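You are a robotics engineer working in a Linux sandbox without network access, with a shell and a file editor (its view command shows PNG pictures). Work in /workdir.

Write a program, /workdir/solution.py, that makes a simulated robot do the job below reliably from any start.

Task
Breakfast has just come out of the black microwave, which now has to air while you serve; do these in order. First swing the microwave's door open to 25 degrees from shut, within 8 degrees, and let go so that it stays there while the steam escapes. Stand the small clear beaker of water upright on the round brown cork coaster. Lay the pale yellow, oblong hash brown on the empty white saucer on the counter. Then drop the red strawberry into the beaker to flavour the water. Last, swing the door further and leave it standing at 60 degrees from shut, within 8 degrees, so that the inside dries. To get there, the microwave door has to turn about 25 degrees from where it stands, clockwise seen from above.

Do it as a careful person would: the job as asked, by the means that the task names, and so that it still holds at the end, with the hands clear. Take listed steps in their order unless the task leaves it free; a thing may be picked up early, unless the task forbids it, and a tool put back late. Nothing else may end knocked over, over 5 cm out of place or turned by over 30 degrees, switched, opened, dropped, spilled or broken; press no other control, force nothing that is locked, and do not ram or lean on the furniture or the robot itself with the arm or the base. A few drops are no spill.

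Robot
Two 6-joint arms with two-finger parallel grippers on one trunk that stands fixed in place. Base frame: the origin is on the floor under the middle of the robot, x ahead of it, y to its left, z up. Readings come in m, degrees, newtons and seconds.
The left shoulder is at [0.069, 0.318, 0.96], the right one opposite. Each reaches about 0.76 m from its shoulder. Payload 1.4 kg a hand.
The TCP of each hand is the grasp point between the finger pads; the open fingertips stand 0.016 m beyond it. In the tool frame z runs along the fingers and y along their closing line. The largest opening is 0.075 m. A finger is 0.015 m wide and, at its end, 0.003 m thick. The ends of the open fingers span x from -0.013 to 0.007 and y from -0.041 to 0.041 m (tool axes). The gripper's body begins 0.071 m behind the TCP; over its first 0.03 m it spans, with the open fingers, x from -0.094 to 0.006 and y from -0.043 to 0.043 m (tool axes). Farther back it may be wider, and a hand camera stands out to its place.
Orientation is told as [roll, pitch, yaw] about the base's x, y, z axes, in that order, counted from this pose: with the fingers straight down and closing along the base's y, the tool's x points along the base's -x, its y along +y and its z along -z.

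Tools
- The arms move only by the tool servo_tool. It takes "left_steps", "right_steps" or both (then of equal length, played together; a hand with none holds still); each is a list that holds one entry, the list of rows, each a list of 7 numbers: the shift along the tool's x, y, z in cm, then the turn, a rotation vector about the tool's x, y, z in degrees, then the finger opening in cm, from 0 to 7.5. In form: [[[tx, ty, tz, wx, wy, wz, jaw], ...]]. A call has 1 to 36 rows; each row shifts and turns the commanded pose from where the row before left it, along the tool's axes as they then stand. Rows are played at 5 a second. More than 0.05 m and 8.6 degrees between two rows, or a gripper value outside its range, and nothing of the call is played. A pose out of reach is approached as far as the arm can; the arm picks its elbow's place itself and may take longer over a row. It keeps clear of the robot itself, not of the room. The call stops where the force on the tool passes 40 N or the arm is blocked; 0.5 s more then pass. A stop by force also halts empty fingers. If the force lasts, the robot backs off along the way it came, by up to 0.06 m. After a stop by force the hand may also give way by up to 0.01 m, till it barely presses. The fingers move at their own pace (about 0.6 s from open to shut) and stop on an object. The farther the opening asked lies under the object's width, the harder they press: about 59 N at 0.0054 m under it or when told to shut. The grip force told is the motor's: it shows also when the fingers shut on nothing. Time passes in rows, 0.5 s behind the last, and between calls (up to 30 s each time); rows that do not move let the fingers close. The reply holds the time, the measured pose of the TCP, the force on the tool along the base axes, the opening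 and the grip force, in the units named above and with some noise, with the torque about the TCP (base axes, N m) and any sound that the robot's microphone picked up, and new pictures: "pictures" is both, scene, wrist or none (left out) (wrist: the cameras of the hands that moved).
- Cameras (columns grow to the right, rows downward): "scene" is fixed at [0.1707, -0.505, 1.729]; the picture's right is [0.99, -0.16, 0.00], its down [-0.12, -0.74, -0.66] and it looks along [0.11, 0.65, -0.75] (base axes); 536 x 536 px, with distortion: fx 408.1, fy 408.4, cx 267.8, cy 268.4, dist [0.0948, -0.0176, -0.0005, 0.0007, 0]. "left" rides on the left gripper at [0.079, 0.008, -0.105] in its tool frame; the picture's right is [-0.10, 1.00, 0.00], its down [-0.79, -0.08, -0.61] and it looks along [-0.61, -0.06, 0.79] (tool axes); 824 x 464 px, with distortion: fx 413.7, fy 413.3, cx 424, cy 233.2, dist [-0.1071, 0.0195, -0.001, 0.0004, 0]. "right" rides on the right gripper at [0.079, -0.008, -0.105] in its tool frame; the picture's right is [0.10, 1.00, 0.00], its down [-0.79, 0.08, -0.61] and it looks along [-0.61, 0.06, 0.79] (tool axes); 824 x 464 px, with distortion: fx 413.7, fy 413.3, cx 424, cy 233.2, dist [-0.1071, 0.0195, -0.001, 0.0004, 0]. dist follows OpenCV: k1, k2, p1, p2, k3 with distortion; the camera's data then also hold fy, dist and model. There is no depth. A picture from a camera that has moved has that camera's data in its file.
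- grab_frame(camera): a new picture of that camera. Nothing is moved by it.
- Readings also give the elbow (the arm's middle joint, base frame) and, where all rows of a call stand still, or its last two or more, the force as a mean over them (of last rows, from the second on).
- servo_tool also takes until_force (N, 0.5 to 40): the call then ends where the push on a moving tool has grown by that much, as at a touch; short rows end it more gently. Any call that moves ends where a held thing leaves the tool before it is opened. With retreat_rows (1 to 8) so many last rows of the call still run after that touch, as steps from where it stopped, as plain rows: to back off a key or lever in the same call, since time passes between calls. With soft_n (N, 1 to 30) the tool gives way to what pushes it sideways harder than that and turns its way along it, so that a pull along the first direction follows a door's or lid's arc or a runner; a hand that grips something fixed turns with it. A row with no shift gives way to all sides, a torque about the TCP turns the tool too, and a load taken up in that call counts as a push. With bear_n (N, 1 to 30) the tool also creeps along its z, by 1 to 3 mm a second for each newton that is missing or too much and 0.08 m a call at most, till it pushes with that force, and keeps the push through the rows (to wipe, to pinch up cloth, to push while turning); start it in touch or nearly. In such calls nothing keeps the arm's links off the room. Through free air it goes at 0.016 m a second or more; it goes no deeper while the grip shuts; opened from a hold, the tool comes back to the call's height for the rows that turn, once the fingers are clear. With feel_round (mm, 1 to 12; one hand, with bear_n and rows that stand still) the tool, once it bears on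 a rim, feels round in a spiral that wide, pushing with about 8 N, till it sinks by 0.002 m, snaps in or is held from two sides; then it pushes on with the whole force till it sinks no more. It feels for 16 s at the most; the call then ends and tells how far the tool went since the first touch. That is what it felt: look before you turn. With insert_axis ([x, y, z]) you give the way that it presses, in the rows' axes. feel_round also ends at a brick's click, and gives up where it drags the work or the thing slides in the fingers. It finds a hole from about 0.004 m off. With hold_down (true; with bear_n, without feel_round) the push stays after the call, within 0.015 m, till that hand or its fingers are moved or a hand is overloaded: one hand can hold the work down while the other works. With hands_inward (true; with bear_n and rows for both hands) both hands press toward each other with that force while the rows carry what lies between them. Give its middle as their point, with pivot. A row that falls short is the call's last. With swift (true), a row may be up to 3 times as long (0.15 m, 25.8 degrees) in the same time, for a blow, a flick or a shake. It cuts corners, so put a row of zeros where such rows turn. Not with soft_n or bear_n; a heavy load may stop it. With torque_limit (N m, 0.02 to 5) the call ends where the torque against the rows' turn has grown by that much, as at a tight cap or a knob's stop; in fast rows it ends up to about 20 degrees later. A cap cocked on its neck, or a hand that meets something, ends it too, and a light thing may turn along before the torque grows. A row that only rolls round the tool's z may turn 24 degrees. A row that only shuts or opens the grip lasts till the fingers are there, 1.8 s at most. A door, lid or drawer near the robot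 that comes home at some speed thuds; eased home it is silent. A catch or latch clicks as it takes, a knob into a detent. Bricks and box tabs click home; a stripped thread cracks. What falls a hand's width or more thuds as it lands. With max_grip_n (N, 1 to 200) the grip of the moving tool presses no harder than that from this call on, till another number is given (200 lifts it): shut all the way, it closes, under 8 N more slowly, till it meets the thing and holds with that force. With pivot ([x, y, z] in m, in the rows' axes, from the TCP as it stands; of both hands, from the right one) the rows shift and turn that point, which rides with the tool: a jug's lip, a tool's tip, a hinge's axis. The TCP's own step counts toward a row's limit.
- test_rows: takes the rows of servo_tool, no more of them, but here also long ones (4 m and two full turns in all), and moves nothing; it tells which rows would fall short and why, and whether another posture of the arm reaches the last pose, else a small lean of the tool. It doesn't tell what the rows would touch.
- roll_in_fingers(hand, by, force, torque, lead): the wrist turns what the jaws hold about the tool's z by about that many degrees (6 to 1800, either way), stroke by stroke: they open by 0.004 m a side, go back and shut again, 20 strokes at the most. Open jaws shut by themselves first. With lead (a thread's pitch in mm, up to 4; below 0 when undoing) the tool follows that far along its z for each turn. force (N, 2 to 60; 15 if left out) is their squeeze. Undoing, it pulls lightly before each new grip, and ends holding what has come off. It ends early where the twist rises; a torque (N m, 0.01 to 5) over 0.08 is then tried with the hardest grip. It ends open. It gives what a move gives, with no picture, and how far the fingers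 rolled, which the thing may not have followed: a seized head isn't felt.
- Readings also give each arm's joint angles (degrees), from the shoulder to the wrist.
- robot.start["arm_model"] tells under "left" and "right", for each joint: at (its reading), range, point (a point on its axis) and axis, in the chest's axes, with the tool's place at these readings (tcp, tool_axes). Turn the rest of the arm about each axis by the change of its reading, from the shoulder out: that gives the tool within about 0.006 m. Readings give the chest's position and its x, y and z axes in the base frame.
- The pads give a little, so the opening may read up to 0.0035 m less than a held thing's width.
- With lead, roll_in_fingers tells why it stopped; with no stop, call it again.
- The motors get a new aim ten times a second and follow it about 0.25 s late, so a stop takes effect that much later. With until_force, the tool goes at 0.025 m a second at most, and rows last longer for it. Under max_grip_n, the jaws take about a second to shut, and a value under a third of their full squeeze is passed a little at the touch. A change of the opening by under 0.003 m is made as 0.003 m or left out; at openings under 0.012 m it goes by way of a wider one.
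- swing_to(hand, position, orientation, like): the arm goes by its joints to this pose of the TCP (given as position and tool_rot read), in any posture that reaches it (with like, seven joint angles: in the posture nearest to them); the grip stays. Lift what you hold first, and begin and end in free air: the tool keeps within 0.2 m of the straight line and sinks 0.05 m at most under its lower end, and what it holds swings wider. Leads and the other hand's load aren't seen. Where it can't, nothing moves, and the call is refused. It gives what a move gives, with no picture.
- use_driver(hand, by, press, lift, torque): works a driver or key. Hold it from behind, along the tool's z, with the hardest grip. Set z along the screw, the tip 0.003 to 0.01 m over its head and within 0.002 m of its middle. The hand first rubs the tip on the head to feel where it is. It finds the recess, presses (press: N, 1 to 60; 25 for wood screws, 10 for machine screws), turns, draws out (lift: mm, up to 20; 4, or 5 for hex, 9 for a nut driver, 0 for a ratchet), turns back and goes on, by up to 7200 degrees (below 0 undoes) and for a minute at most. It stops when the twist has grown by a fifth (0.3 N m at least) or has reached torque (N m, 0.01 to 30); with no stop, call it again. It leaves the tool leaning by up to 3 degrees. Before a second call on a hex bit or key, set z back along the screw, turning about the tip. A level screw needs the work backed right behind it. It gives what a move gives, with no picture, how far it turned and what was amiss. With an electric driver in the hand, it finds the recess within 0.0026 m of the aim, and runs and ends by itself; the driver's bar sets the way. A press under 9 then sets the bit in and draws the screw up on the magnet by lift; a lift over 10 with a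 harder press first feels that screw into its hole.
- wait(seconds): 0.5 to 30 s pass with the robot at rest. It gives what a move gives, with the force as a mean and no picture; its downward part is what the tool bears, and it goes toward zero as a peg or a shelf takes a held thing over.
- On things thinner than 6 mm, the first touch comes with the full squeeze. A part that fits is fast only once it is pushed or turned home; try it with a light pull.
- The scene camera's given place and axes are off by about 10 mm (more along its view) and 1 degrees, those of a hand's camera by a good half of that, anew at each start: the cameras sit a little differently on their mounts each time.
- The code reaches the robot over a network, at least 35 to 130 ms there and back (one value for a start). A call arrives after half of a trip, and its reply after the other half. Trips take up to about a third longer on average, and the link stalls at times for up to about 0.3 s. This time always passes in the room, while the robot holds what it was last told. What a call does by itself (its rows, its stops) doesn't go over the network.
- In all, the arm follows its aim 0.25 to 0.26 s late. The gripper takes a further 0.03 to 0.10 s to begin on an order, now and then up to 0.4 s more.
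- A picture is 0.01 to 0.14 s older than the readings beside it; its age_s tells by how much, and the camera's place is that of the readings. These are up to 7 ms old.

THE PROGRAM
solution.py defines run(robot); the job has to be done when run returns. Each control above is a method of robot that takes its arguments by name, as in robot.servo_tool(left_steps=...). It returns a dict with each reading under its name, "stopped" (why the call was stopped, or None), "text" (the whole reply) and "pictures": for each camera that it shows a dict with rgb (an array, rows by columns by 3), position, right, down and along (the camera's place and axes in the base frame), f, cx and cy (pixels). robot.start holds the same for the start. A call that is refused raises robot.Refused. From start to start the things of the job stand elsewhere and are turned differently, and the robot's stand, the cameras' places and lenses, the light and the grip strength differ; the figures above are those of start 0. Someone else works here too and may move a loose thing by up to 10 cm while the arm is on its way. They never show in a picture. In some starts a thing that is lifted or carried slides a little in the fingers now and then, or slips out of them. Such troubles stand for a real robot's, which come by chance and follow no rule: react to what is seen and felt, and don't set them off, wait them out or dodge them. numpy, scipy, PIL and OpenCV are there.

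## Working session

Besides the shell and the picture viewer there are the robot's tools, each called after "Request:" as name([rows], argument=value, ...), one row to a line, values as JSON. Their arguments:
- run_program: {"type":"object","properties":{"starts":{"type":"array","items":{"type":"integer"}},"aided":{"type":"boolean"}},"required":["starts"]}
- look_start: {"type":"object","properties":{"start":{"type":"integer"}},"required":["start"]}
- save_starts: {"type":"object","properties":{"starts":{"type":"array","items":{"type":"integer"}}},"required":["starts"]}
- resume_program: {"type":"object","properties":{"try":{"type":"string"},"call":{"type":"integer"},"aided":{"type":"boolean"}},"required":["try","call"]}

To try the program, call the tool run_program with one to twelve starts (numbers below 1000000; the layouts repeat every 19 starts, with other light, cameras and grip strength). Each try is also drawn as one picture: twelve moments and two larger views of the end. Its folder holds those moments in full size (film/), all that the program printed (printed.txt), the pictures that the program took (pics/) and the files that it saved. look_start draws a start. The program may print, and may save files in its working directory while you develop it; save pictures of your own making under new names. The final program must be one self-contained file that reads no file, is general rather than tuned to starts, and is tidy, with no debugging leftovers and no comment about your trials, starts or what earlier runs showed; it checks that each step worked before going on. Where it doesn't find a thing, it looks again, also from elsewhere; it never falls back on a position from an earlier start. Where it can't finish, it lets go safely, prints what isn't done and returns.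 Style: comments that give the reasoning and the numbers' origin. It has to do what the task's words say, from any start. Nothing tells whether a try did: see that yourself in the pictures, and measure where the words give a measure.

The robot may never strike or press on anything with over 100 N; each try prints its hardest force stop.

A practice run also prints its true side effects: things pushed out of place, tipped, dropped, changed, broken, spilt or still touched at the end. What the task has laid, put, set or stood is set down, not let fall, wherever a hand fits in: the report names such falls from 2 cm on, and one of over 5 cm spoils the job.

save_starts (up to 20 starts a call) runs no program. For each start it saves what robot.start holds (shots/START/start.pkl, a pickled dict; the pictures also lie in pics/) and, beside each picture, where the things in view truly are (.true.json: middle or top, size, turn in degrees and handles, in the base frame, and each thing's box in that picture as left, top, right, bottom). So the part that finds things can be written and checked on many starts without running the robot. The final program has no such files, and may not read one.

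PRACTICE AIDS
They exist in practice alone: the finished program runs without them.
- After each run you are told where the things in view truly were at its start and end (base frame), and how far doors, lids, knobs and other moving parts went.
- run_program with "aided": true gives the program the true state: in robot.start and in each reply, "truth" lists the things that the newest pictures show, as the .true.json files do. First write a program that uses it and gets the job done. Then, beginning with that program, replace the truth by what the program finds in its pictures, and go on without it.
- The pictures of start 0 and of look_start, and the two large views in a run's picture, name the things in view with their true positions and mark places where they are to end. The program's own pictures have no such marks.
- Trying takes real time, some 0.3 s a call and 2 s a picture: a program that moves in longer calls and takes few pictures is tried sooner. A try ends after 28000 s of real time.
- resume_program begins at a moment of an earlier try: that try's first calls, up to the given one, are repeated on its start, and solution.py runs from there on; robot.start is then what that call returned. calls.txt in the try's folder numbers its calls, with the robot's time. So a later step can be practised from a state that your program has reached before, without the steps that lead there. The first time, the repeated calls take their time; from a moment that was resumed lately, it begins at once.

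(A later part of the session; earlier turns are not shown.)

```bash
cd /workdir && sed -n 400,830p solution.py
```

```text
    def take_colours(self, counter_points, usual):
        """Sets the channels relative to the counter, and returns the counter's colour.

        usual is that colour in this camera's first, wide view, or None for that view itself.
        """
        logs = np.log(cv2.GaussianBlur(np.float32(self.rgb), (0, 0), 1.1) + 8)  # 8 keeps dark grain quiet
        pixels = self.project(counter_points)
        inside = (self.sample(self.free, pixels) > 0.99) & (self.depth(counter_points) > 0.03)
        columns, rows = pixels[inside].astype(int).T
        seen = logs[rows, columns]
        seen = seen[seen[:, 1] > np.log(70)]  # leave out the black things
        if usual is None:
            usual = np.median(logs, axis=(0, 1))
        else:  # and a thing that has been moved there: shade changes the hue by less than this
            seen = seen[np.ptp(seen - usual, axis=1) < 0.17]
        reference = np.median(seen, axis=0) if len(seen) > 60 else usual
        red, green, blue = np.moveaxis(logs - reference, -1, 0).astype(np.float32)
        self.channels = (np.ascontiguousarray(green), red - green, blue - green)
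        return reference

    def score(self, shape):
        if shape.colour not in self.scores:
            self.scores[shape.colour] = shape.colour(*self.channels).astype(np.float32)
        return self.scores[shape.colour]

    def fingertips(self, mount):
        """Pixels of the two open fingers' tips, or None if they don't stand out."""
        grey = cv2.GaussianBlur(np.float32(self.rgb.max(axis=2)), (0, 0), 0.8)
        # A finger has under a quarter of the counter's brightness, deep shade about half of it.
        dark_or_not = ramp(grey / np.median(grey[:len(grey) // 2]), 0.25, 0.5).astype(np.float32)
        down, right = np.mgrid[-10:31, -30:31]
        tips = []
        for side in (-1, 1):
            # A wedge with a steep inner and a slanted outer edge, and a brighter band around it.
            out = side * right
            wedge = (down >= 1) & (out > -2 - 0.25 * down) & (out < 2 + 0.6 * down)
            band = (((down <= -2) & (abs(right) < 12))
                    | ((down >= 0) & (abs(out + 10.5 + 0.4 * down) < 3.5))
                    | ((down >= 0) & (abs(out - 12 - 0.9 * down) < 4)))
            kernel = (band / band.sum() - wedge / wedge.sum()).astype(np.float32)
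            match = cv2.filter2D(dark_or_not, -1, kernel, anchor=(30, 10))
            # The mount is off by 5 mm (15 px) on average; search four times as far.
            expected = self.project((FINGERTIP + [0, self.gap / 2, 0]) * [1, side, 1], mount)
            left, top = expected.astype(int) - 65
            _, best, _, (u, v) = cv2.minMaxLoc(match[top:top + 130, left:left + 130])
            if best < 0.75:  # a black tip before a clear counter gives nearly 1
                return None
            u, v = u + left, v + top
            # Its edge lies half way in brightness to the darkest of what is close around it.
            around, close = grey[v - 10:v + 31, u - 30:u + 31], down < 12
            edge = (np.median(around[wedge & close]) + np.percentile(around[band & close], 10)) / 2
            patch = grey[v - 12:v + 14, u - 14:u + 15]
            fine = cv2.resize(patch, None, fx=8, fy=8, interpolation=cv2.INTER_CUBIC) < edge
            labels = ndimage.label(fine)[0]
            rows, columns = np.nonzero(labels == labels[8 * 20, 8 * (14 + side)])
            column = columns[rows < rows.min() + 20].mean()
            tips.append([u - 14.5 + (column + 0.5) / 8, v - 12.5 + (rows.min() + 0.5) / 8])
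            if norm(np.subtract(tips[-1], (u, v))) > 6:  # the dark patch runs on into a shadow
                return None
        return np.array(tips)


# Weights of the samples (half a pixel apart) on one side of an edge, the farthest first.
# The second set answers only weakly to the soft edge of a shadow.
STEP_WEIGHTS = np.array([1, 2, 3, 4, 4, 3, 2, 1]) / 20
SHARP_WEIGHTS = np.array([-3, -3, -2, 0, 3, 6, 9, 9]) / 19


class Sighting:
    """A shape fitted to its outline in one view, starting from the pose (position, axes).

    spread says how far it may be shifted and turned (rad) from there, along and about the
    base axes or those of frame. hidden masks the pixels that other things cover. Deep shade
    changes the colours, so without by_colour any sharp edge counts.
    """
    SAMPLES = 64

    def __init__(self, view, shape, position, axes, spread, hidden=0, frame=np.eye(3),
                 reach=12, by_colour=True):
        self.view, self.shape, self.by_colour = view, shape, by_colour
        self.position, self.axes = position, axes
        self.free = view.free * (1 - hidden)
        self.visible = self.support = self.filled = self.merit = 0.0
        self.local = np.zeros((0, 3))
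        middle = shape.seen.mean(axis=0)
        if view.depth(position + axes @ middle) < 0.04:
            return
        change = np.zeros(6)

        def pose(change):
            step = change * spread
            turned = turn(frame @ step[3:]) @ axes
            return position + frame @ step[:3] + (axes - turned) @ middle, turned

        def misfit(change):
            off = self.residuals(*pose(change)) / self.tolerance
            return np.concatenate([np.sign(off) * np.sqrt(np.log1p(off ** 2)), change])  # Cauchy's loss

        for search in (reach, reach * 2 // 3, 5, 4):
            if not self.find_edges(search):
                return
            change = least_squares(misfit, change, max_nfev=12).x
            self.position, self.axes = pose(change)
        off = abs(self.residuals(self.position, self.axes)) / self.tolerance
        self.merit = np.exp(-off ** 2).sum() / self.SAMPLES
        good = off < 2
        self.local, self.edges, self.normals = self.local[good], self.edges[good], self.normals[good]
        self.support = good.sum() / (self.visible * self.SAMPLES)
        inside = view.cover(shape.seen @ self.axes.T + self.position) * self.free
        self.filled = (view.score(shape) * inside).sum() / max(inside.sum(), 1)

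    def residuals(self, position, axes, camera=None):
        """Pixels from the model's outline to the edges found, along the outline's normals."""
        pixels = self.view.project(self.local @ axes.T + position, camera)
        off = dot(pixels - self.edges, self.normals)
        # How thick the bar looks depends on what it mirrors, so only its length tells its distance.
        return off - off.mean() if self.shape is HANDLE else off

    def outline(self, points, count):
        """Evenly spaced points of a part's outline: model points, pixels and outward normals."""
        view = self.view
        corners = view.project(points @ self.axes.T + self.position)
        hull = cv2.convexHull(corners.astype(np.float32), returnPoints=False).ravel()
        hull = np.append(hull, hull[0])
        sides = np.diff(corners[hull], axis=0)
        # The bar's short ends get a fifth of its points.
        along = np.append(0, np.cumsum(norm(sides) ** (0.7 if self.shape is HANDLE else 1) + 1e-9))
        at = (np.arange(count) + 0.5) / count * along[-1]
        side = np.searchsorted(along, at) - 1
        share = ((at - along[side]) / np.diff(along)[side])[:, None]
        local = points[hull[side]] * (1 - share) + points[hull[side + 1]] * share
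        pixels = view.project(local @ self.axes.T + self.position)
        normals = sides[side][:, ::-1] * [1, -1] / (norm(sides[side])[:, None] + 1e-9)
        return local, pixels, normals * np.sign(dot(normals, pixels - pixels.mean(axis=0)).sum())

    def find_edges(self, search):
        """Looks across the outline, search pixels either way, for the drop in the colour score."""
        view = self.view
        outlines = [self.outline(part, self.SAMPLES // len(self.shape.parts)) for part in self.shape.parts]
        local, pixels, normals = map(np.concatenate, zip(*outlines))
        steps = np.arange(-search - 4, search + 4.1, 0.5)
        tangents = normals[:, ::-1] * [1, -1]
        lines = pixels[:, None] + steps[:, None] * normals[:, None]
        windows = np.lib.stride_tricks.sliding_window_view

        def drop_in(image, weights):  # five lines side by side average the grain away
            profile = np.mean([view.sample(image, lines + k * tangents[:, None])
                               for k in (-3, -1.5, 0, 1.5, 3)], axis=0)
            return windows(profile, 17, axis=1) @ np.concatenate([weights, [0], -weights])

        if self.by_colour:
            drop = drop_in(view.score(self.shape), STEP_WEIGHTS)
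        else:  # the gains make 7 % in brightness or 4 % in hue the faintest edge
            drops = [drop_in(channel, SHARP_WEIGHTS) for channel in view.channels]
            drop = norm(np.stack(drops, axis=-1) * [3.5, 6, 6])
        clear = windows(view.sample(self.free, lines), 17, axis=1).min(axis=-1) > 0.99
        steps = steps[8:-8]
        peak = clear[:, :-2] & clear[:, 2:] & (drop[:, 1:-1] >= np.maximum(drop[:, :-2], drop[:, 2:]))
        # Of several edges the nearer one counts for more.
        merit = np.minimum(drop[:, 1:-1], 0.8) * peak * np.exp(-0.5 * (steps[1:-1] / search) ** 2)
        row, best = np.arange(self.SAMPLES), merit.argmax(axis=1) + 1
        before, top, after = drop[row, best - 1], drop[row, best], drop[row, best + 1]
        offset = steps[best] + 0.25 * (before - after) / np.minimum(before - 2 * top + after, -1e-6)
        seen = clear[:, 2 * search]
        found = seen & (merit.max(axis=1) > 0) & (top > 0.25)
        self.visible = seen.mean()
        self.local, self.normals = local[found], normals[found]
        self.edges = (pixels + offset[:, None] * normals)[found]
        depth = np.median(view.depth(local @ self.axes.T + self.position))
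        self.tolerance = 0.5 + self.shape.rough * view.picture["f"] / max(depth, 0.04)  # pixels
        return found.sum() >= 6

    def convincing(self, visible, support, filled=0.4):
        if not self.by_colour:  # edges alone say less, so more of them have to fit
            return self.visible >= visible and self.support >= (1 + support) / 2
        return self.visible >= visible and self.support >= support and self.filled > filled


def upright_frame(tool):
    """Axes with y along the tool's closing line and z up."""
    forward = np.cross(tool[:, 1], UP) / norm(tool[:2, 1])
    return np.stack([forward, tool[:, 1], np.cross(forward, tool[:, 1])], axis=-1)


def hanging_food(view, tcp, tool, shape, position, axes):
    """The held food's position and axes in the tool, given the last ones."""
    # A small outline says little about the distance, so the fit is held to the way that
    # each can go in the pads: the berry sinks and swings, the flat hash brown moves along.
    along, sinking, swing = (0.004, 0.0007, 0.02) if shape is HASH_BROWN else (0.0007, 0.005, 0.15)
    spread, frame = np.array([along, 0.001, sinking, 0.01, swing, 0.15]), upright_frame(tool)
    # A fit finds it from about 0.008 off, so some are begun where it would have slid to.
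    slides = (0, 0.01, -0.01) if shape is HASH_BROWN else (0,)
    fits = [Sighting(view, shape, tcp + tool @ position + slide * frame[:, 0], tool @ axes, spread,
                     frame=frame, reach=reach) for slide in slides for reach in (10, 24)]
    for slid in fits[2:]:  # a slide is believed only if it fits clearly better
        slid.merit -= 0.08
    best = max(fits, key=lambda sighting: sighting.merit)
    if not best.convincing(0.25, 0.55):
        return position, axes
    return (best.position - tcp) @ tool, tool.T @ best.axes


def edge_directions(view):
    """Cosine and sine of twice the direction of the edges; near 0 where there is none."""
    down, right = np.gradient(cv2.GaussianBlur(np.float32(view.rgb), (0, 0), 1.0), axis=(0, 1))
    cosine, sine, strength = (cv2.GaussianBlur(product.sum(axis=-1), (0, 0), 1.5) for product in (
        down ** 2 - right ** 2, -2 * right * down, right ** 2 + down ** 2))
    return [part / (strength + 3) * view.free for part in (cosine, sine)]  # the grain gives about 3


def glass_merit(view, directions, feet, axes, count=32):
    """How well each pose of the beaker fits the picture: 0.55 to 0.8 if right, else about 0.3.

    Glass has hardly a colour but is full of faint edges, so this counts how well they run
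    along its rim, the near half of its foot, its two sides and its water, which is level.
    """
    camera = ((view.camera[0] - feet)[:, None] @ axes)[:, 0]  # in the beaker's axes
    facing = np.swapaxes(axes @ about_z(np.degrees(np.arctan2(camera[:, 1], camera[:, 0]))), 1, 2)
    # The wall's radius grows from 0.0235 by 0.075 of the height; the sight grazes it here.
    aside = np.arccos(np.clip((0.0235 + 0.075 * camera[:, 2:]) / norm(camera[:, None, :2]), 0, 1))
    height = np.linspace(0.004, 0.076, count // 3) + 0 * aside
    radius = 0.0235 + 0.075 * height
    sides = [np.stack([radius * np.cos(aside), k * radius * np.sin(aside), height], axis=-1) for k in (1, -1)]
    foot = np.roll(ring(0.0235, 0.001, count), count // 4, axis=0)[:count // 2]
    curves = [part @ facing for part in (ring(0.0295, 0.080, count), foot, *sides)]
    curves.append(ring(0.0248, 0, count) + WATER_LEVEL * facing[:, 2:])
    total = seen = 0
    for weight, curve in zip((0.25, 0.18, 0.13, 0.13, 0.31), curves):
        pixels = view.project(feet[:, None] + curve)
        steps = np.gradient(pixels, axis=1)
        twice = 2 * np.arctan2(steps[..., 1], steps[..., 0])
        along = sum(view.sample(image, pixels) * wave(twice)
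                    for image, wave in zip(directions, (np.cos, np.sin)))
        total = total + weight * np.average(along, axis=1, weights=norm(steps) + 1e-9)
        seen = seen + weight * view.sample(view.free, pixels).mean(axis=1)
    return total / np.maximum(seen, 0.9)


def best_guess(merit, guesses, spread):
    """The best guess and its merit, after the better ones have been varied ever less."""
    random = np.random.default_rng(0)
    for kept, share in ((400, 1), (200, 0.7), (100, 0.5), (40, 0.3)):
        guesses = guesses[np.argsort(-merit(guesses))[:kept]]
        varied = random.normal(np.repeat(guesses, 10, axis=0), share * np.array(spread))
        guesses = np.concatenate([guesses, varied])
    merits = merit(guesses)
    return guesses[merits.argmax()], merits.max()


def standing_beaker(view, places):
    """The place near those given at which an upright beaker fits best, and its merit."""
    directions, middles = edge_directions(view), places + 0.05 * UP
    shown = view.sample(view.free, view.project(middles)[None])[0] * (view.depth(middles) > 0.06) > 0.5
    places = places[shown & (view.steepness(places) > 24)]
    if not len(places):
        return view.camera[0], 0.0
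    rough = glass_merit(view, directions, places, np.eye(3), count=16)
    return best_guess(lambda feet: glass_merit(view, directions, feet, np.eye(3)),
                      places[np.argsort(-rough)[:200]], [0.0012, 0.0012, 0.0006])


def hanging_beaker(view, tcp, tool, position, axes):
    """The held beaker's position and axes in the tool, given the last ones.

    It may have slid down between the pads, and swung about them.
    """
    frame, directions = upright_frame(tool), edge_directions(view)
    up = frame.T @ tool @ axes[:, 2]
    swing = np.degrees(np.arctan2(up[0], up[2]))
    # A guess is the TCP's place in the beaker's axes, and the swing from upright.
    last = np.append(-(tool @ position) @ frame @ about_y(swing), swing)

    def merit(guesses):
        swung = frame @ about_y(guesses[:, 3])
        fit = glass_merit(view, directions, tcp - (swung @ guesses[:, :3, None])[..., 0], swung)
        # It stays between the pads, and a change is believed only if it fits clearly better.
        changed = np.minimum(abs(guesses - last) / [0.005, 1, 0.005, 6], 1) @ [0.01, 0, 0.01, 0.04]
        return fit - 0.04 * (guesses[:, 0] / 0.01) ** 2 - changed

    random = np.random.default_rng(0)
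    guesses = np.concatenate([random.uniform([-0.012, 0, 0.048, -36], [0.012, 0, 0.082, 36], (12000, 4)),
                              last + random.normal(0, [0.002, 0, 0.002, 1], (500, 4))])
    (*pinch, angle), fit = best_guess(merit, guesses, [0.0012, 0.0006, 0.0012, 2.5])
    if fit < 0.45:
        return position, axes
    return -tool.T @ frame @ about_y(angle) @ pinch, about_y(angle - swing) @ axes


def likely_places(view, shape, level):
    """Up to three places on the worktop where a patch has the shape's colour and size."""
    step = 0.003
    x = np.arange(WORKTOP[0] - 0.1, WORKTOP[1] + 0.1, step)
    y = np.arange(WORKTOP[2] - 0.1, WORKTOP[3] + 0.1, step)
    part = shape.parts[0]
    height = level + part[part[:, 1] > 0.98 * part[:, 1].max(), 2].mean()  # where it is widest
    plane = np.stack(grid(x, y, [height]), axis=-1).reshape(len(x), len(y), 3)
    pixels = view.project(plane)
    free = view.sample(view.free, pixels) * (view.depth(plane) > 0.04)
    score = view.sample(view.score(shape), pixels) * free
    away = norm(np.moveaxis(np.mgrid[-30:31, -30:31], 0, -1)) * step

    def mean_over(region):
        kernel = (region / region.sum()).astype(np.float32)
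        share = cv2.filter2D(free.astype(np.float32), -1, kernel)
        return cv2.filter2D(score.astype(np.float32), -1, kernel) / np.maximum(share, 0.3), share

    inner, share = mean_over(away < 0.8 * part[:, 1].max())
    outer, _ = mean_over(abs(away - norm(part[:, :2]).max() - 0.0115) < 0.0065)
    contrast = (inner - np.maximum(outer, -0.3)) * ramp(share, 0.3, 0.8) * (inner > 0.25)
    on_top = ((plane[..., 0] > WORKTOP[0]) & (plane[..., 0] < WORKTOP[1])
              & (plane[..., 1] > WORKTOP[2]) & (plane[..., 1] < WORKTOP[3]))
    peaks = on_top & (contrast > 0.25) & (contrast == ndimage.maximum_filter(contrast, 15))
    places = plane[peaks][np.argsort(-contrast[peaks])[:3]]
    # An oblong thing gives a flat peak, so each place is drawn to the middle of its patch.
    for place in places if shape is HASH_BROWN else ():
        for _ in range(4):
            place[:] = plane[(norm(plane - place) < shape.radius) & (score > 0.25)].mean(axis=0)
    return places * [1, 1, 0] + level * UP


def bar_merit(view, hinges, axes):
    """How well each pose of the door shows the handle, a bright upright bar on black."""
    places = hinges + axes @ HANDLE_AT
    sideways = np.cross(UP, places - view.camera[0])
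    sideways = 2.2 * HANDLE_RADIUS * sideways / norm(sideways)[:, None]
    along = np.linspace(HANDLE_FOOT + 0.004, HANDLE_TOP - 0.004, 14)
    heights = np.concatenate([along, [HANDLE_FOOT - 0.008, HANDLE_TOP + 0.008]])
    bar = places[:, None] + heights[:, None] * UP
    score = view.score(HANDLE)
    middle, left, right = (view.sample(score, view.project(bar + k * sideways[:, None]))
                           for k in (0, 1, -1))
    seen = view.sample(view.free, view.project(bar)) * (view.depth(bar) > 0.04)
    ridge = np.clip(middle - np.maximum(left, right), 0, 0.5) * seen
    # The bar must be there all along its length, and must stop at its ends.
    present = ridge[:, :-2].sum(axis=1) / np.maximum(seen[:, :-2].sum(axis=1), 10)
    return present - 0.2 * ridge[:, -2:].sum(axis=1)


def front_merit(view, hinges):
    """How well each place of the shut door shows the oven's front around the handle."""
    def blackness(x, y, z):  # from -0.5 to 0.5, and 0 where nothing is seen
        pixels = view.project(hinges[:, None] + np.stack(grid(x, y, z), axis=-1))
        return ((view.sample(view.score(DOOR), pixels) - 0.5) * view.sample(view.free, pixels)).mean(axis=1)

    # The distance shows at the foot: black above, the bright counter before it.
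    along = np.linspace(-0.47, -0.05, 11)
    foot = 1 + blackness([0], along, [0.03]) - blackness([-0.025], along, [0])
    # The black control panel to its right tells the handle from a strip of wall beside the oven.
    return foot * (blackness([0], np.linspace(-0.48, -0.38, 6), [0.03, 0.07, 0.11]) > 0.15)


# ---------------------------------------------------------------------------------- map

# How far an outline may be shifted and turned (rad) from where it is first tried.
SEARCH_SPREAD = np.array([0.012, 0.012, 0.004, 0.02, 0.02, 0.4])


class Thing:
    """What is known of a thing; slot indexes its x, y and heading in the filter's state."""

    def __init__(self, shape, slot):
        self.shape, self.slot, self.name = shape, slot, shape.name
        self.known = False  # whether the state holds its place
        self.held = False  # by a hand or, the strawberry, by the beaker
        self.fresh = False  # whether the newest picture showed it
        self.handled = False  # whether a hand has had it
        self.lift = 0.0  # of its foot above the counter

    @property
    def located(self):
        return self.known or self.held


class Map:
    """Kalman filter over the counter's height, both arms' errors and the things' places."""
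    # Outline points of one thing share their errors (blur, shadow, a rough model), so all of
    # them together count as this many measurements.
    POINTS_PER_OUTLINE = 8
    # A sighting that needs the state changed by over 5 standard deviations shows a moved thing.
    GATE = 25.0

    def __init__(self):
        self.state, spread = np.array([COUNTER_HEIGHT]), [0.008]

        def new_slot(spreads):
            spread.extend(spreads)
            self.state = np.append(self.state, np.zeros(len(spreads)))
            return np.arange(len(spread) - len(spreads), len(spread))

        self.arm_slots = {side: new_slot([1.0] * (ERROR_TERMS + 6)) for side in (1, -1)}
        self.things = {shape: Thing(shape, new_slot([0, 0, 0])) for shape in LOOSE_THINGS}
        self.oven = Thing(OVEN, new_slot([0, 0, 0, 0]))  # the fourth is the door's angle
        self.covariance = np.diag(np.square(spread))
        self.looked_from = {side: (np.zeros(3), np.eye(3)) for side in (1, -1)}
        self.counter_colour = {}  # of each side's camera

    @property
    def level(self):
        return self.state[0]

    @property
    def door_angle(self):
        return self.state[self.oven.slot[3]]

    def heading(self, thing):
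        return self.state[thing.slot[2]]

    def pose(self, shape, state=None):
        """Position and axes of a loose thing, the microwave, its door or the handle."""
        state = self.state if state is None else state
        thing = self.things.get(shape, self.oven)
        x, y, heading = state[thing.slot[:3]]
        if shape in (DOOR, HANDLE):
            heading -= state[thing.slot[3]]
        return np.array([x, y, state[0] + thing.lift]), about_z(heading)

    def place(self, shape):
        return self.pose(shape)[0]

    def points(self, shape):
        position, axes = self.pose(shape)
        return shape.points @ axes.T + position

    def standing(self):
        """The loose things whose place on the counter is known."""
        return [thing for thing in self.things.values() if thing.known and not thing.held]

    def reset(self, slot, values, spreads):
        """Forgets what was known of these entries of the state."""
        self.state[slot] = values
        self.covariance[slot, :] = self.covariance[:, slot] = 0
```

```bash
cd /workdir && sed -n 830,1340p solution.py
```

```text
        self.covariance[slot, :] = self.covariance[:, slot] = 0
        self.covariance[slot, slot] = np.square(spreads)

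    def put(self, thing, position, heading, spread):
        turnable = len(thing.shape.headings) > 1
        self.reset(thing.slot, [position[0], position[1], heading * turnable],
                   [spread, spread, 30 * turnable])
        thing.known, thing.held = True, False

    def doubt_door(self, angle, spread):
        self.reset(self.oven.slot[3:], [angle], [spread])
        self.oven.fresh = False

    # ------------------------------------------------------------------ the arms' errors

    def fading(self, side, position, axes):
        """How much of the local error at the last picture still holds at these poses."""
        then = self.looked_from[side]
        way = norm(position - then[0]) + 0.1 * norm(turn_between(then[1], axes))
        return np.exp(-0.5 * (way / LOCAL_RANGE) ** 2)

    def error_matrix(self, side, position, axes):
        position, axes = np.reshape(position, (-1, 3)), np.reshape(axes, (-1, 3, 3))
        chain = Chain(side, joints_for(side, position, axes))
        local = self.fading(side, position, axes)[:, None, None] * np.diag(LOCAL_SPREAD)
        return np.concatenate([error_terms(side, chain), local], axis=2)

    def error(self, side, position, axes):
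        error = self.error_matrix(side, position, axes) @ self.state[self.arm_slots[side]]
        return error.reshape(np.shape(position)[:-1] + (6,))

    def true_pose(self, side, position, axes):
        """Where the tool is when it reads these poses."""
        error = self.error(side, position, axes)
        return position + error[..., 3:], turn(error[..., :3]) @ axes

    def read_pose(self, side, position, axes):
        """What the tool reads when it is at these poses."""
        read = position, axes
        for _ in range(3):
            error = self.error(side, *read)
            read = position - error[..., 3:], turn(-error[..., :3]) @ axes
        return read

    # ------------------------------------------------------------------------- pictures

    def open_view(self, side, read, mount, picture, gap):
        """Prepares a picture taken at the read pose of the tool."""
        local = self.arm_slots[side][-6:]
        kept = self.fading(side, *read)
        self.state[local] *= kept
        self.covariance[local, :] *= kept
        self.covariance[:, local] *= kept
        # The small extra stands for friction and for the picture being a little old.
        self.covariance[local, local] += 1 - kept ** 2 + 0.03
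        self.looked_from[side] = read
        matrix = self.error_matrix(side, *read)[0]

        def camera_at(state):
            error = matrix @ state[self.arm_slots[side]]
            axes = turn(error[:3]) @ read[1]
            return read[0] + error[3:] + axes @ mount[0], axes @ mount[1]

        view = View(picture, gap, side, camera_at)
        view.camera = camera_at(self.state)
        view.mask_hand(mount)
        x, y = grid(np.arange(0.32, 0.48, 0.006), np.arange(-0.25, 0.75, 0.006))
        counter = np.stack([x, y, self.level + 0 * x], axis=-1)
        for thing in self.standing():
            counter = counter[norm((counter - self.place(thing.shape))[:, :2])
                              > thing.shape.radius + 0.01]
        self.counter_colour.setdefault(side, view.take_colours(counter, self.counter_colour.get(side)))
        return view

    def absorb(self, sighting):
        """Iterated Kalman update with an outline; returns False if it fails the gate."""
        view, shape = sighting.view, sighting.shape
        thing = self.things.get(shape, self.oven)
        used = np.concatenate([[0], self.arm_slots[view.side], thing.slot])
        noise = sighting.tolerance ** 2 * max(len(sighting.local) / self.POINTS_PER_OUTLINE, 1)

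        def residuals(state):
            return sighting.residuals(*self.pose(shape, state), view.camera_at(state))

        state = self.state
        for _ in range(3):
            now = residuals(state)
            slopes = np.zeros((len(now), len(state)))
            for index, nudged in zip(used, state + 1e-5 * np.eye(len(state))[used]):
                slopes[:, index] = (residuals(nudged) - now) / 1e-5
            cross = self.covariance @ slopes.T
            expected = slopes @ cross + noise * np.eye(len(now))
            weights = np.linalg.solve(expected, slopes @ (state - self.state) - now)
            state = self.state + cross @ weights
        surprise = weights @ slopes @ cross @ weights
        if surprise > self.GATE:
            return False
        self.state = state
        self.covariance = self.covariance - cross @ np.linalg.solve(expected, cross.T)
        self.covariance = (self.covariance + self.covariance.T) / 2
        view.camera = view.camera_at(state)
        view.matched = True
        return True

    def hidden(self, view, shape):
        """Mask of the known things that stand before this one; flat dishes hide nothing."""
        def distance(other):
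            return norm(self.place(other) + other.height * UP - view.camera[0])

        mask = np.zeros(view.free.shape, np.uint8)
        if shape in self.things:
            for other in self.standing():
                if other.shape not in (shape, *DISHES) and (
                        not self.things[shape].known or distance(other.shape) < distance(shape)
                        or (shape in DISHES and other.lift > 0)):
                    mask |= view.cover(self.points(other.shape))
        return cv2.dilate(mask, np.ones((5, 5)))

    def sight(self, view, shape, position, headings, **options):
        """The best outline near the position, of those begun at the given headings."""
        spread = SEARCH_SPREAD * [1, 1, 1, 1, 1, len(shape.headings) > 1]
        hidden = self.hidden(view, shape)
        sightings = [Sighting(view, shape, position, about_z(heading), spread, hidden, **options)
                     for heading in headings]
        return max(sightings, key=lambda sighting: sighting.merit)

    def sight_glass(self, view, x, y, merit):
        """The beaker by its edges alone, if it fits that well near a point of this grid.

        Its colour is no help where it mirrors the strawberry or stands before something dark.
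        """
        places = np.stack(grid(x, y, [self.level]), axis=-1)
        place, fit = standing_beaker(view, places + np.multiply.outer(self.lift_at(BEAKER, places), UP))
        if fit < merit:
            return None
        sighting = self.sight(view, BEAKER, place, [0], by_colour=False, reach=5)
        return sighting if sighting.visible >= 0.35 and sighting.support >= 0.4 else None

    def follow(self, view, thing):
        """Finds a known thing where it is expected, or marks it as lost if it plainly isn't."""
        shape = thing.shape
        sighting = self.sight(view, shape, self.place(shape), [self.heading(thing)])
        if shape is STRAWBERRY and sighting.convincing(0.8, 0.4):
            # Seen end on, the berry is round: such a view may have got its heading wrong,
            # and may itself only overrule a heading that fits much worse.
            other = self.sight(view, shape, sighting.position, shape.headings)
            turned = norm(turn_between(other.axes, self.pose(shape)[1])) > 0.5
            sight = other.position - view.camera[0]
            end_on = abs(sight @ other.axes[:, 0]) > 0.6 * norm(sight)
            if turned and other.merit > sighting.merit + (0.2 if end_on else 0.06):
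                self.put(thing, self.place(shape), heading_of(other.axes), 0.006)
                sighting = other
        # Past a load only a short piece of outline shows, and then nearly all of it has to fit.
        # In the hand's shade the berry's leaves are black, which leaves less of its colour.
        filled = 0.25 if shape is STRAWBERRY else 0.4
        fits = sighting.convincing(0.35, 0.6, filled) or sighting.convincing(0.2, 0.9)
        thing.fresh = fits and self.absorb(sighting)
        # The berry is red in any shade, and so small that clutter has edges to fit it.
        if not thing.fresh and sighting.visible >= 0.35 and shape is not STRAWBERRY:
            shaded = self.sight(view, shape, self.place(shape), [self.heading(thing)], by_colour=False)
            thing.fresh = shaded.convincing(0.35, 0.6) and self.absorb(shaded)
        if not thing.fresh and shape is BEAKER:
            x, y = self.place(shape)[:2, None] + np.arange(-0.009, 0.01, 0.003)
            glass = self.sight_glass(view, x, y, 0.48)
            thing.fresh = bool(glass) and self.absorb(glass)
        return sighting

    def discover(self, view, thing, lost):
        """Searches the whole picture for a thing that is new, lost or not where it was."""
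        shape = thing.shape
        places = [place + self.lift_at(shape, place) * UP for place in likely_places(view, shape, self.level)
                  if view.steepness(place) > 24]
        # These places are good to about 0.01 m, which is many pixels from nearby.
        sightings = [self.sight(view, shape, place, shape.headings,
                                reach=int(np.clip(0.01 * view.picture["f"] / view.depth(place), 12, 30)))
                     for place in places]
        # It takes more to move a thing whose place isn't seen empty.
        sightings = [sighting for sighting in sightings if sighting.convincing(0.7, 0.72 if lost else 0.85)]
        if shape is BEAKER:  # other pale things have its faint colour too
            sightings = [sighting for sighting in sightings
                         if standing_beaker(view, sighting.position[None])[1] > 0.5]
        best = max(sightings, key=lambda sighting: sighting.merit, default=None)
        if not best and lost and shape is BEAKER:  # a saucer's rims may fit as well as 0.63
            x, y = (np.arange(*ends, 0.004) for ends in (WORKTOP[:2], WORKTOP[2:]))
            best = self.sight_glass(view, x, y, 0.66)
        if not best:
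            return
        if thing.known:
            # It may be where it was, and only the arm's error was larger than expected.
            same = self.sight(view, shape, best.position, [self.heading(thing)])
            if same.convincing(0.7, 0.6) and self.absorb(same):
                thing.fresh = True
                return
        before = self.state.copy(), self.covariance.copy(), thing.known, thing.lift
        self.put(thing, best.position, heading_of(best.axes), 0.05)
        thing.lift = self.lift_at(shape, best.position)
        thing.fresh = self.absorb(best)
        if not thing.fresh:
            self.state, self.covariance, thing.known, thing.lift = before

    def lift_at(self, shape, position):
        """Height above the counter of what would carry the shape at the position."""
        lift = 0 * position[..., 2]
        for dish, reach, height in ((COASTER, COASTER.radius, COASTER.height), (SAUCER, 0.04, IN_SAUCER)):
            if shape not in DISHES and self.things[dish].known:
                lift = np.maximum(lift, height * (norm((position - self.place(dish))[..., :2]) < reach))
        return lift

    def in_beaker(self, view):
        """Whether the view shows the strawberry's red on the water's surface, where it floats.

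        It shows from above only, for the beaker's wall washes the red out.
        """
        water = view.cover(BEAKER.parts[0] + self.place(BEAKER)) * view.free
        red = (view.channels[1] > 0.35) & (view.channels[2] > -0.25)
        share = (red * water).sum() / max(water.sum(), 500)
        return share > 0.03  # the berry makes 0.1 to 0.45 of it, things behind the beaker under 0.005

    def door_doubt(self):
        return np.sqrt(self.covariance[self.oven.slot[3], self.oven.slot[3]])

    def sight_handle(self, view):
        """The handle, where it stands bright before the black door, or None."""
        if self.oven.known:
            doubt = 3 * self.door_doubt()
            # From nearby, the arm's error alone can shift the bar by its own width.
            angles, aside = grid(np.linspace(-doubt, doubt, 1 + 2 * int(doubt / 0.4)),
                                 np.linspace(-0.015, 0.015, 13))
            axes = about_z(self.heading(self.oven) - self.door_angle - angles)
            hinges = self.place(OVEN) + aside[:, None] * axes[..., 1]
            # The nearer to what is expected, the likelier.
            weights = 1 - 0.2 * (angles / max(doubt, 1)) ** 2 - 0.1 * (aside / 0.015) ** 2
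        else:
            # The door is shut at first and faces the robot roughly, somewhere at its left.
            feet = grid(np.arange(0.3, 0.6, 0.006), np.arange(0.3, 0.7, 0.003), [self.level])
            hinges = np.stack(feet, axis=-1) - HANDLE_AT
            axes = np.broadcast_to(np.eye(3), (len(hinges), 3, 3))
            weights = front_merit(view, hinges)
        merit = weights * bar_merit(view, hinges, axes)
        best = merit.argmax()
        if merit[best] > 0.1:  # a plain bar gives 0.5
            spread = SEARCH_SPREAD * [1, 1, 1, 1, 1, 0]
            # That place may lie anywhere on the bar's width, which is many pixels from nearby.
            depth = view.depth(hinges[best] + axes[best] @ HANDLE.seen.mean(axis=0))
            reach = int(np.clip(HANDLE_RADIUS * view.picture["f"] / depth, 9, 20))
            return Sighting(view, HANDLE, hinges[best], axes[best], spread, reach=reach)
        return None

    def sight_door(self, view):
        """The dark outline of the door (while shut, of the whole box) that fits best."""
        shape = OVEN if self.door_angle < 1 else DOOR
        hinge, axes = self.pose(shape)
        count = int(2.5 * self.door_doubt() / 1.5)  # 1.5 degrees move the free edge by 0.01 m
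        spread = SEARCH_SPREAD * [1, 1, 1, 0, 0, 0.08]
        return max((Sighting(view, shape, hinge, about_z(1.5 * step) @ axes, spread, reach=16)
                    for step in range(-count, count + 1)), key=lambda sighting: sighting.merit)

    def follow_microwave(self, view):
        """Measures the door's angle by its handle and by its outline."""
        oven = self.oven
        if not oven.known and view.camera[0][1] < 0.2:  # from far aside, its distance can't be told
            return
        handle = self.sight_handle(view)
        if handle and handle.convincing(0.3 if oven.known else 0.6, 0.7):
            if not oven.known:
                self.reset(oven.slot, [*handle.position[:2], 0, 0], [0.05, 0.05, 4.0, 0.0])
            oven.fresh = self.absorb(handle)
            oven.known = oven.known or oven.fresh
        if oven.known:
            body = self.sight_door(view)
            if body.convincing(0.15 if oven.fresh else 0.25, 0.55):
                oven.fresh = (self.absorb(body) and self.door_doubt() < 1.2) or oven.fresh

    def take_in(self, view):
        """Updates the map with all that the picture shows."""
        for thing in [*self.things.values(), self.oven]:
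            thing.fresh = False
            if thing.known:  # half a millimetre for what the shape's model gets wrong
                self.covariance[thing.slot[:2], thing.slot[:2]] += 0.0005 ** 2
        loose = [thing for thing in self.things.values() if not thing.held]
        missed = []
        for thing in loose:
            # Seen more flatly than this, a dish is a sliver that fits any bright line.
            if thing.known and view.steepness(self.place(thing.shape)) > 17:
                sighting = self.follow(view, thing)
                if sighting.visible > 0.7 and sighting.filled < 0.2:
                    missed.append(thing)
        for thing in loose:
            if not thing.fresh:
                self.discover(view, thing, thing in missed or not thing.known)
        for thing in missed:
            if not thing.fresh:  # once more, now that the other things have fixed the camera
                sighting = self.follow(view, thing)
                thing.known = thing.fresh or sighting.visible <= 0.7 or sighting.filled >= 0.2
        berry = self.things[STRAWBERRY]
        if berry.handled and not berry.held:
            berry.held = self.things[BEAKER].known and self.in_beaker(view)
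        self.follow_microwave(view)
        view.scores.clear()


# ---------------------------------------------------------------------------- obstacles

class Clutter:
    """The unknown things on the counter: a block from which each picture carves what it
    shows to be empty, namely the whole line of sight to every pixel of bare counter."""
    STEP = 0.005
    CORNER = np.array([0.33, -0.40, 0.0])  # z counts from the counter
    SIZE = (90, 146, 56)  # up to x = 0.78, to the microwave's side, and 0.28 high

    def __init__(self, world):
        self.world = world
        self.heights = np.full(self.SIZE[:2], self.SIZE[2])  # in steps
        self.black = np.ones(self.SIZE, bool)  # cells that every picture has shown black
        self.solid = np.ones(self.SIZE, bool)
        self.field = None

    def centres(self, cells):
        return self.CORNER + (cells + 0.5) * self.STEP + self.world.level * UP

    def empty_out(self, cells):
        """Things stand on the counter, so a column ends at its lowest empty cell."""
        self.black[tuple(cells.T)] = False
        np.minimum.at(self.heights, tuple(cells[:, :2].T), cells[:, 2])

    def carve(self, view):
        world = self.world
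        light, red, blue = view.channels
        shade = np.clip(light, -0.9, 0.15)
        bare = (light > -1.1) & (abs(red + 0.13 * shade) < 0.09) & (abs(blue - 0.17 * shade) < 0.09)
        # An erosion by about 2 mm removes speckles, and allows for the error of the camera's place.
        patch = np.ones((2 * round(0.55 / max(view.camera[0][2] - world.level, 0.1)) + 1,) * 2)
        bare = cv2.erode(bare.astype(np.uint8), patch) * view.free
        # Stone can have the counter's colour, but it is mottled: its brightness curves both ways
        # at once, by 90 and more on this scale, where edges and shadows stay under 55.
        soft = cv2.GaussianBlur(light, (0, 0), len(patch) / 5)
        xx, yy, xy = (cv2.Sobel(soft, -1, *orders) for orders in ((2, 0), (0, 2), (1, 1)))
        mottle = np.minimum(25 * patch.size * np.sqrt(abs(xx * yy - xy ** 2)), 255)
        bare *= cv2.medianBlur(mottle.astype(np.uint8), 3 * len(patch)) < 62
        if world.things[BEAKER] in world.standing():  # its milky wall has that colour too
            bare *= 1 - view.cover(world.points(BEAKER))
        # Black is what is dark over a wide patch, unlike the stripes of the wooden boards.
        lit = ndimage.grey_closing(cv2.medianBlur((light > -1.8).astype(np.uint8), 5), 3 * len(patch))
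        lit = cv2.erode(lit, patch) * view.free
        # The line of sight to a known thing is empty as far as that thing, and so is its foot.
        empty_to = np.where(bare, 9.0, 0.0).astype(np.float32)
        floor = np.argwhere(self.solid[..., :1])
        spots = self.centres(floor)[:, :2]
        for thing in world.standing():
            corners = world.points(thing.shape)
            if thing.fresh and view.depth(corners).min() > 0.03:
                empty_to = np.maximum(empty_to, view.cover(corners) * view.free
                                      * np.float32(np.median(view.depth(corners))))
            foot = cv2.convexHull(corners[:, :2].astype(np.float32))
            for index in np.flatnonzero(norm(spots - corners[:, :2].mean(axis=0)) < 0.08):
                if cv2.pointPolygonTest(foot, tuple(spots[index]), True) > -0.006:
                    self.empty_out(floor[[index]])
        for cells in np.array_split(np.argwhere(self.solid), 16):  # in portions, to save memory
            points = self.centres(cells)
            column, row = np.round(view.project(points)).astype(int).T
            depth = view.depth(points)
            inside = ((column >= 0) & (column < view.size[0]) & (row >= 0) & (row < view.size[1])
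                      & (depth > 0.03))
            cells, pixels = cells[inside], (row[inside], column[inside])
            self.black[tuple(cells.T)] &= lit[pixels] == 0
            self.empty_out(cells[depth[inside] < empty_to[pixels]])
        heights = ndimage.grey_opening(self.heights, 3)  # no thing is thinner than 3 steps
        # But the black coffee dripper overhangs its foot, by up to 9 steps at its rim, 24 steps up.
        for level in range(self.SIZE[2]):
            aside = ndimage.distance_transform_edt(heights <= level) if heights.max() > level else np.inf
            self.solid[..., level] &= aside <= min(level / 2, 9) * (level < 24) * self.black[..., level]
        self.field = None

    def distance(self, points):
        if self.field is None:
            # Before a black background an overhang comes out too wide, so it counts as 2 steps less.
            solid = ndimage.grey_opening(self.solid, (3, 3, 1))
            self.field = (np.minimum(ndimage.distance_transform_edt(np.cumprod(solid, axis=2) == 0),
                                     ndimage.distance_transform_edt(~solid) + 2) - 0.5) * self.STEP
        cells = (points - self.CORNER - self.world.level * UP) / self.STEP - 0.5
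        within = np.clip(cells, 0, np.array(self.SIZE) - 1)
        inner = ndimage.map_coordinates(self.field, np.moveaxis(within, -1, 0), order=1)
        return np.where(inner > 0, np.hypot(inner, norm(cells - within) * self.STEP),
                        inner + norm(cells - within) * self.STEP)


def box_distance(points, low, high):
    beyond = np.maximum(np.subtract(low, points), np.subtract(points, high))
    return norm(np.maximum(beyond, 0)) + np.minimum(beyond.max(axis=-1), 0)


def post_distance(points, foot, radius, height):
    """Distance to an upright cylinder."""
    offset = points - foot
    return box_distance(np.stack([norm(offset[..., :2]), offset[..., 2]], axis=-1),
                        [-1, 0], [radius, height])


# The kitchen in the microwave's axes (low and high corner), measured in the scene pictures.
FURNITURE = (
    OVEN_BOX,
    ([-0.023, -0.462, 0.14], [0.0, -0.42, 0.184]),  # the microwave's dial
    ([0.05, -2.0, 0.37], [1.0, 1.0, 2.0]),  # wall cabinet
    ([-0.08, -2.0, 0.26], [1.0, -1.15, 2.0]),  # shelf in the right corner
    ([-0.14, 0.0, 0.0], [1.0, 1.0, 0.16]),  # what stands left of the microwave
    ([-2.0, 0.12, -1.0], [1.0, 1.0, 2.0]),  # left wall
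    ([-2.0, -0.6, -1.0], [-0.60, 1.0, 0.36]),  # stove and kettle behind the left arm
)
COUNTER_BOX = ([-0.185, -2.0, -1.0], [1.0, 1.0, 0.0])
BEAKER_MARGIN = 0.01  # a touch on its rim tips it, so it gets room for all errors together
# The robot's own stand (base frame): the plate under the arms and the camera mast.
ROBOT_STAND = (([-0.3, -0.5, 0.0], [0.13, 0.5, 0.9]), ([-0.03, -0.03, 0.0], [0.03, 0.03, 2.0]))

# The hand as spheres (x, y, z, radius) in tool axes, from the given sizes and from pictures.
# A finger's sections: z, far edge x (the near edge is at 0.007) and thickness.
FINGER_SECTIONS = ((0.0145, -0.005, 0.003), (0.007, -0.011, 0.005), (-0.003, -0.019, 0.007),
                   (-0.012, -0.026, 0.009), (-0.021, -0.035, 0.012), (-0.031, -0.045, 0.016),
                   (-0.042, -0.059, 0.020), (-0.053, -0.077, 0.023))
FINGER_SPHERES = np.array([[x, thick / 2, z, thick / 2] for z, far, thick in FINGER_SECTIONS
                           for x in (0.007 - thick / 2, far + thick / 2)]
                          + [[x, 0.013, -0.064, 0.013] for x in (-0.035, -0.083)]  # its base
                          + [[x, 0.021, -0.062, 0.006] for x in (0.002, -0.089)])  # and outer corners
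BODY_SPHERES = np.array([[x, y, -0.082, 0.022] for x in (-0.075, -0.044, -0.013) for y in (-0.024, 0.024)]
                        + [[-0.044, 0, -0.125, 0.036], [-0.044, 0, -0.166, 0.036],  # wrist motors
                           [0.02, 0, -0.12, 0.022], [0.055, 0, -0.12, 0.022], [0.091, 0, -0.118, 0.029]])


def arm_spheres(side, position, axes, gap, load=np.zeros((0, 4))):
    """Centres (one row of them per pose) and radii of the load, the hand and the arm."""
    finger = FINGER_SPHERES + [0, gap / 2, 0, 0]
    tool = np.concatenate([load, finger, finger * [1, -1, 1, 1], BODY_SPHERES])
    chain = Chain(side, joints_for(side, position, axes))
    links = [(chain.wrist - 0.06 * chain.flap, 0.04), (chain.knuckle, 0.04)]
    links += [(chain.knuckle + share * (chain.bend - chain.knuckle), 0.036) for share in (0.2, 0.4, 0.6, 0.8)]
    links += [(chain.elbow + share * (chain.shoulder - chain.elbow), 0.045) for share in np.linspace(0, 1, 5)]
    centres = np.concatenate([position[:, None] + tool[:, :3] @ np.swapaxes(axes, 1, 2),
                              np.stack([centre for centre, _ in links], axis=1)], axis=1)
    return centres, np.concatenate([tool[:, 3], [radius for _, radius in links]])


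def load_spheres(shape, position, axes):
    """A held thing at this pose in the tool, as small spheres on its surface."""
    points = shape.points[::max(len(shape.points) // 24, 1)] @ axes.T + position
    if shape is BEAKER:  # its points are two rings, so the wall between them is added
        points = np.concatenate([points, (points[:12] + points[12:]) / 2])
    return np.concatenate([points, np.full((len(points), 1), 0.001)], axis=1)


class Room:
    """Answers how far an arm is from everything that it must not touch."""
    # Before the microwave is found, it is taken to stand as near as the arms have room for.
    NEAREST_OVEN = (np.array([0.42, 0.80, COUNTER_HEIGHT]), np.eye(3))

    def __init__(self, world):
        self.world = world
        self.clutter = None

    def distance(self, points, without, door_angles):
        world = self.world
        hinge, axes = world.pose(OVEN) if world.oven.known else self.NEAREST_OVEN
        local = (points - hinge) @ axes
        parts = [box_distance(local, *box) for box in FURNITURE]
        on_door = local @ about_z(-door_angles)
        parts.append(box_distance(on_door, *DOOR_BOX))
        if HANDLE not in without:
            parts.append(post_distance(on_door, HANDLE_AT + HANDLE_FOOT * UP, HANDLE_RADIUS,
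                                       HANDLE_TOP - HANDLE_FOOT))
        for thing in world.standing():
            if thing.shape not in without:
                shape = thing.shape
                position, turned = world.pose(shape)
                if shape is HASH_BROWN:
                    parts.append(box_distance((points - position) @ turned,
                                              shape.points.min(axis=0), shape.points.max(axis=0)))
                else:
                    parts.append(post_distance(points, position, shape.radius, shape.height)
                                 - BEAKER_MARGIN * (shape is BEAKER))
        # Before the survey, anything as tall as the beaker may stand anywhere on the counter.
        parts.append(self.clutter.distance(points) if self.clutter else
                     box_distance(local, COUNTER_BOX[0], [1.0, 1.0, BEAKER.height]))
        return np.min(parts, axis=0), box_distance(local, *COUNTER_BOX)

    def clearance(self, hand, position, axes, gap=None, load=None, without=(), door_angles=None):
        """The least distance for each tool pose.

        The fingers and their load are meant to come close to the counter, so for them it
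        counts as 0.015 farther away than it is, as long as they are above it.
        """
        load = hand.load_spheres() if load is None else load
        centres, radii = arm_spheres(hand.side, position, axes, hand.gap if gap is None else gap, load)
        door_angles = self.world.door_angle if door_angles is None else door_angles
        others, counter = self.distance(centres, without, door_angles)
        counter = counter - radii
        gripping = len(load) + 2 * len(FINGER_SPHERES)
        counter[:, :gripping] += 0.015 * (counter[:, :gripping] > -0.004)
        parts = [others - radii, counter]
        # The robot itself: its stand, the other arm, and the hand against its own upper arm.
        parts += [box_distance(centres[:, :-2], *box) - radii[:-2] for box in ROBOT_STAND]
        other_centres, other_radii = hand.other.spheres()
        thick = other_radii > 0.01
        parts += [norm(centres - centre) - radii - radius - 0.02
                  for centre, radius in zip(other_centres[0, thick], other_radii[thick])]
        parts += [norm(centres[:, :-11] - centres[:, link, None]) - radii[:-11] - radii[link]
                  for link in (-1, -2, -3, -4)]
        return np.min([part.min(axis=1) for part in parts], axis=0)


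# ------------------------------------------------------------------------------- motion

WIDE_OPEN = 0.075
NO_GRIP_LIMIT = 200
```

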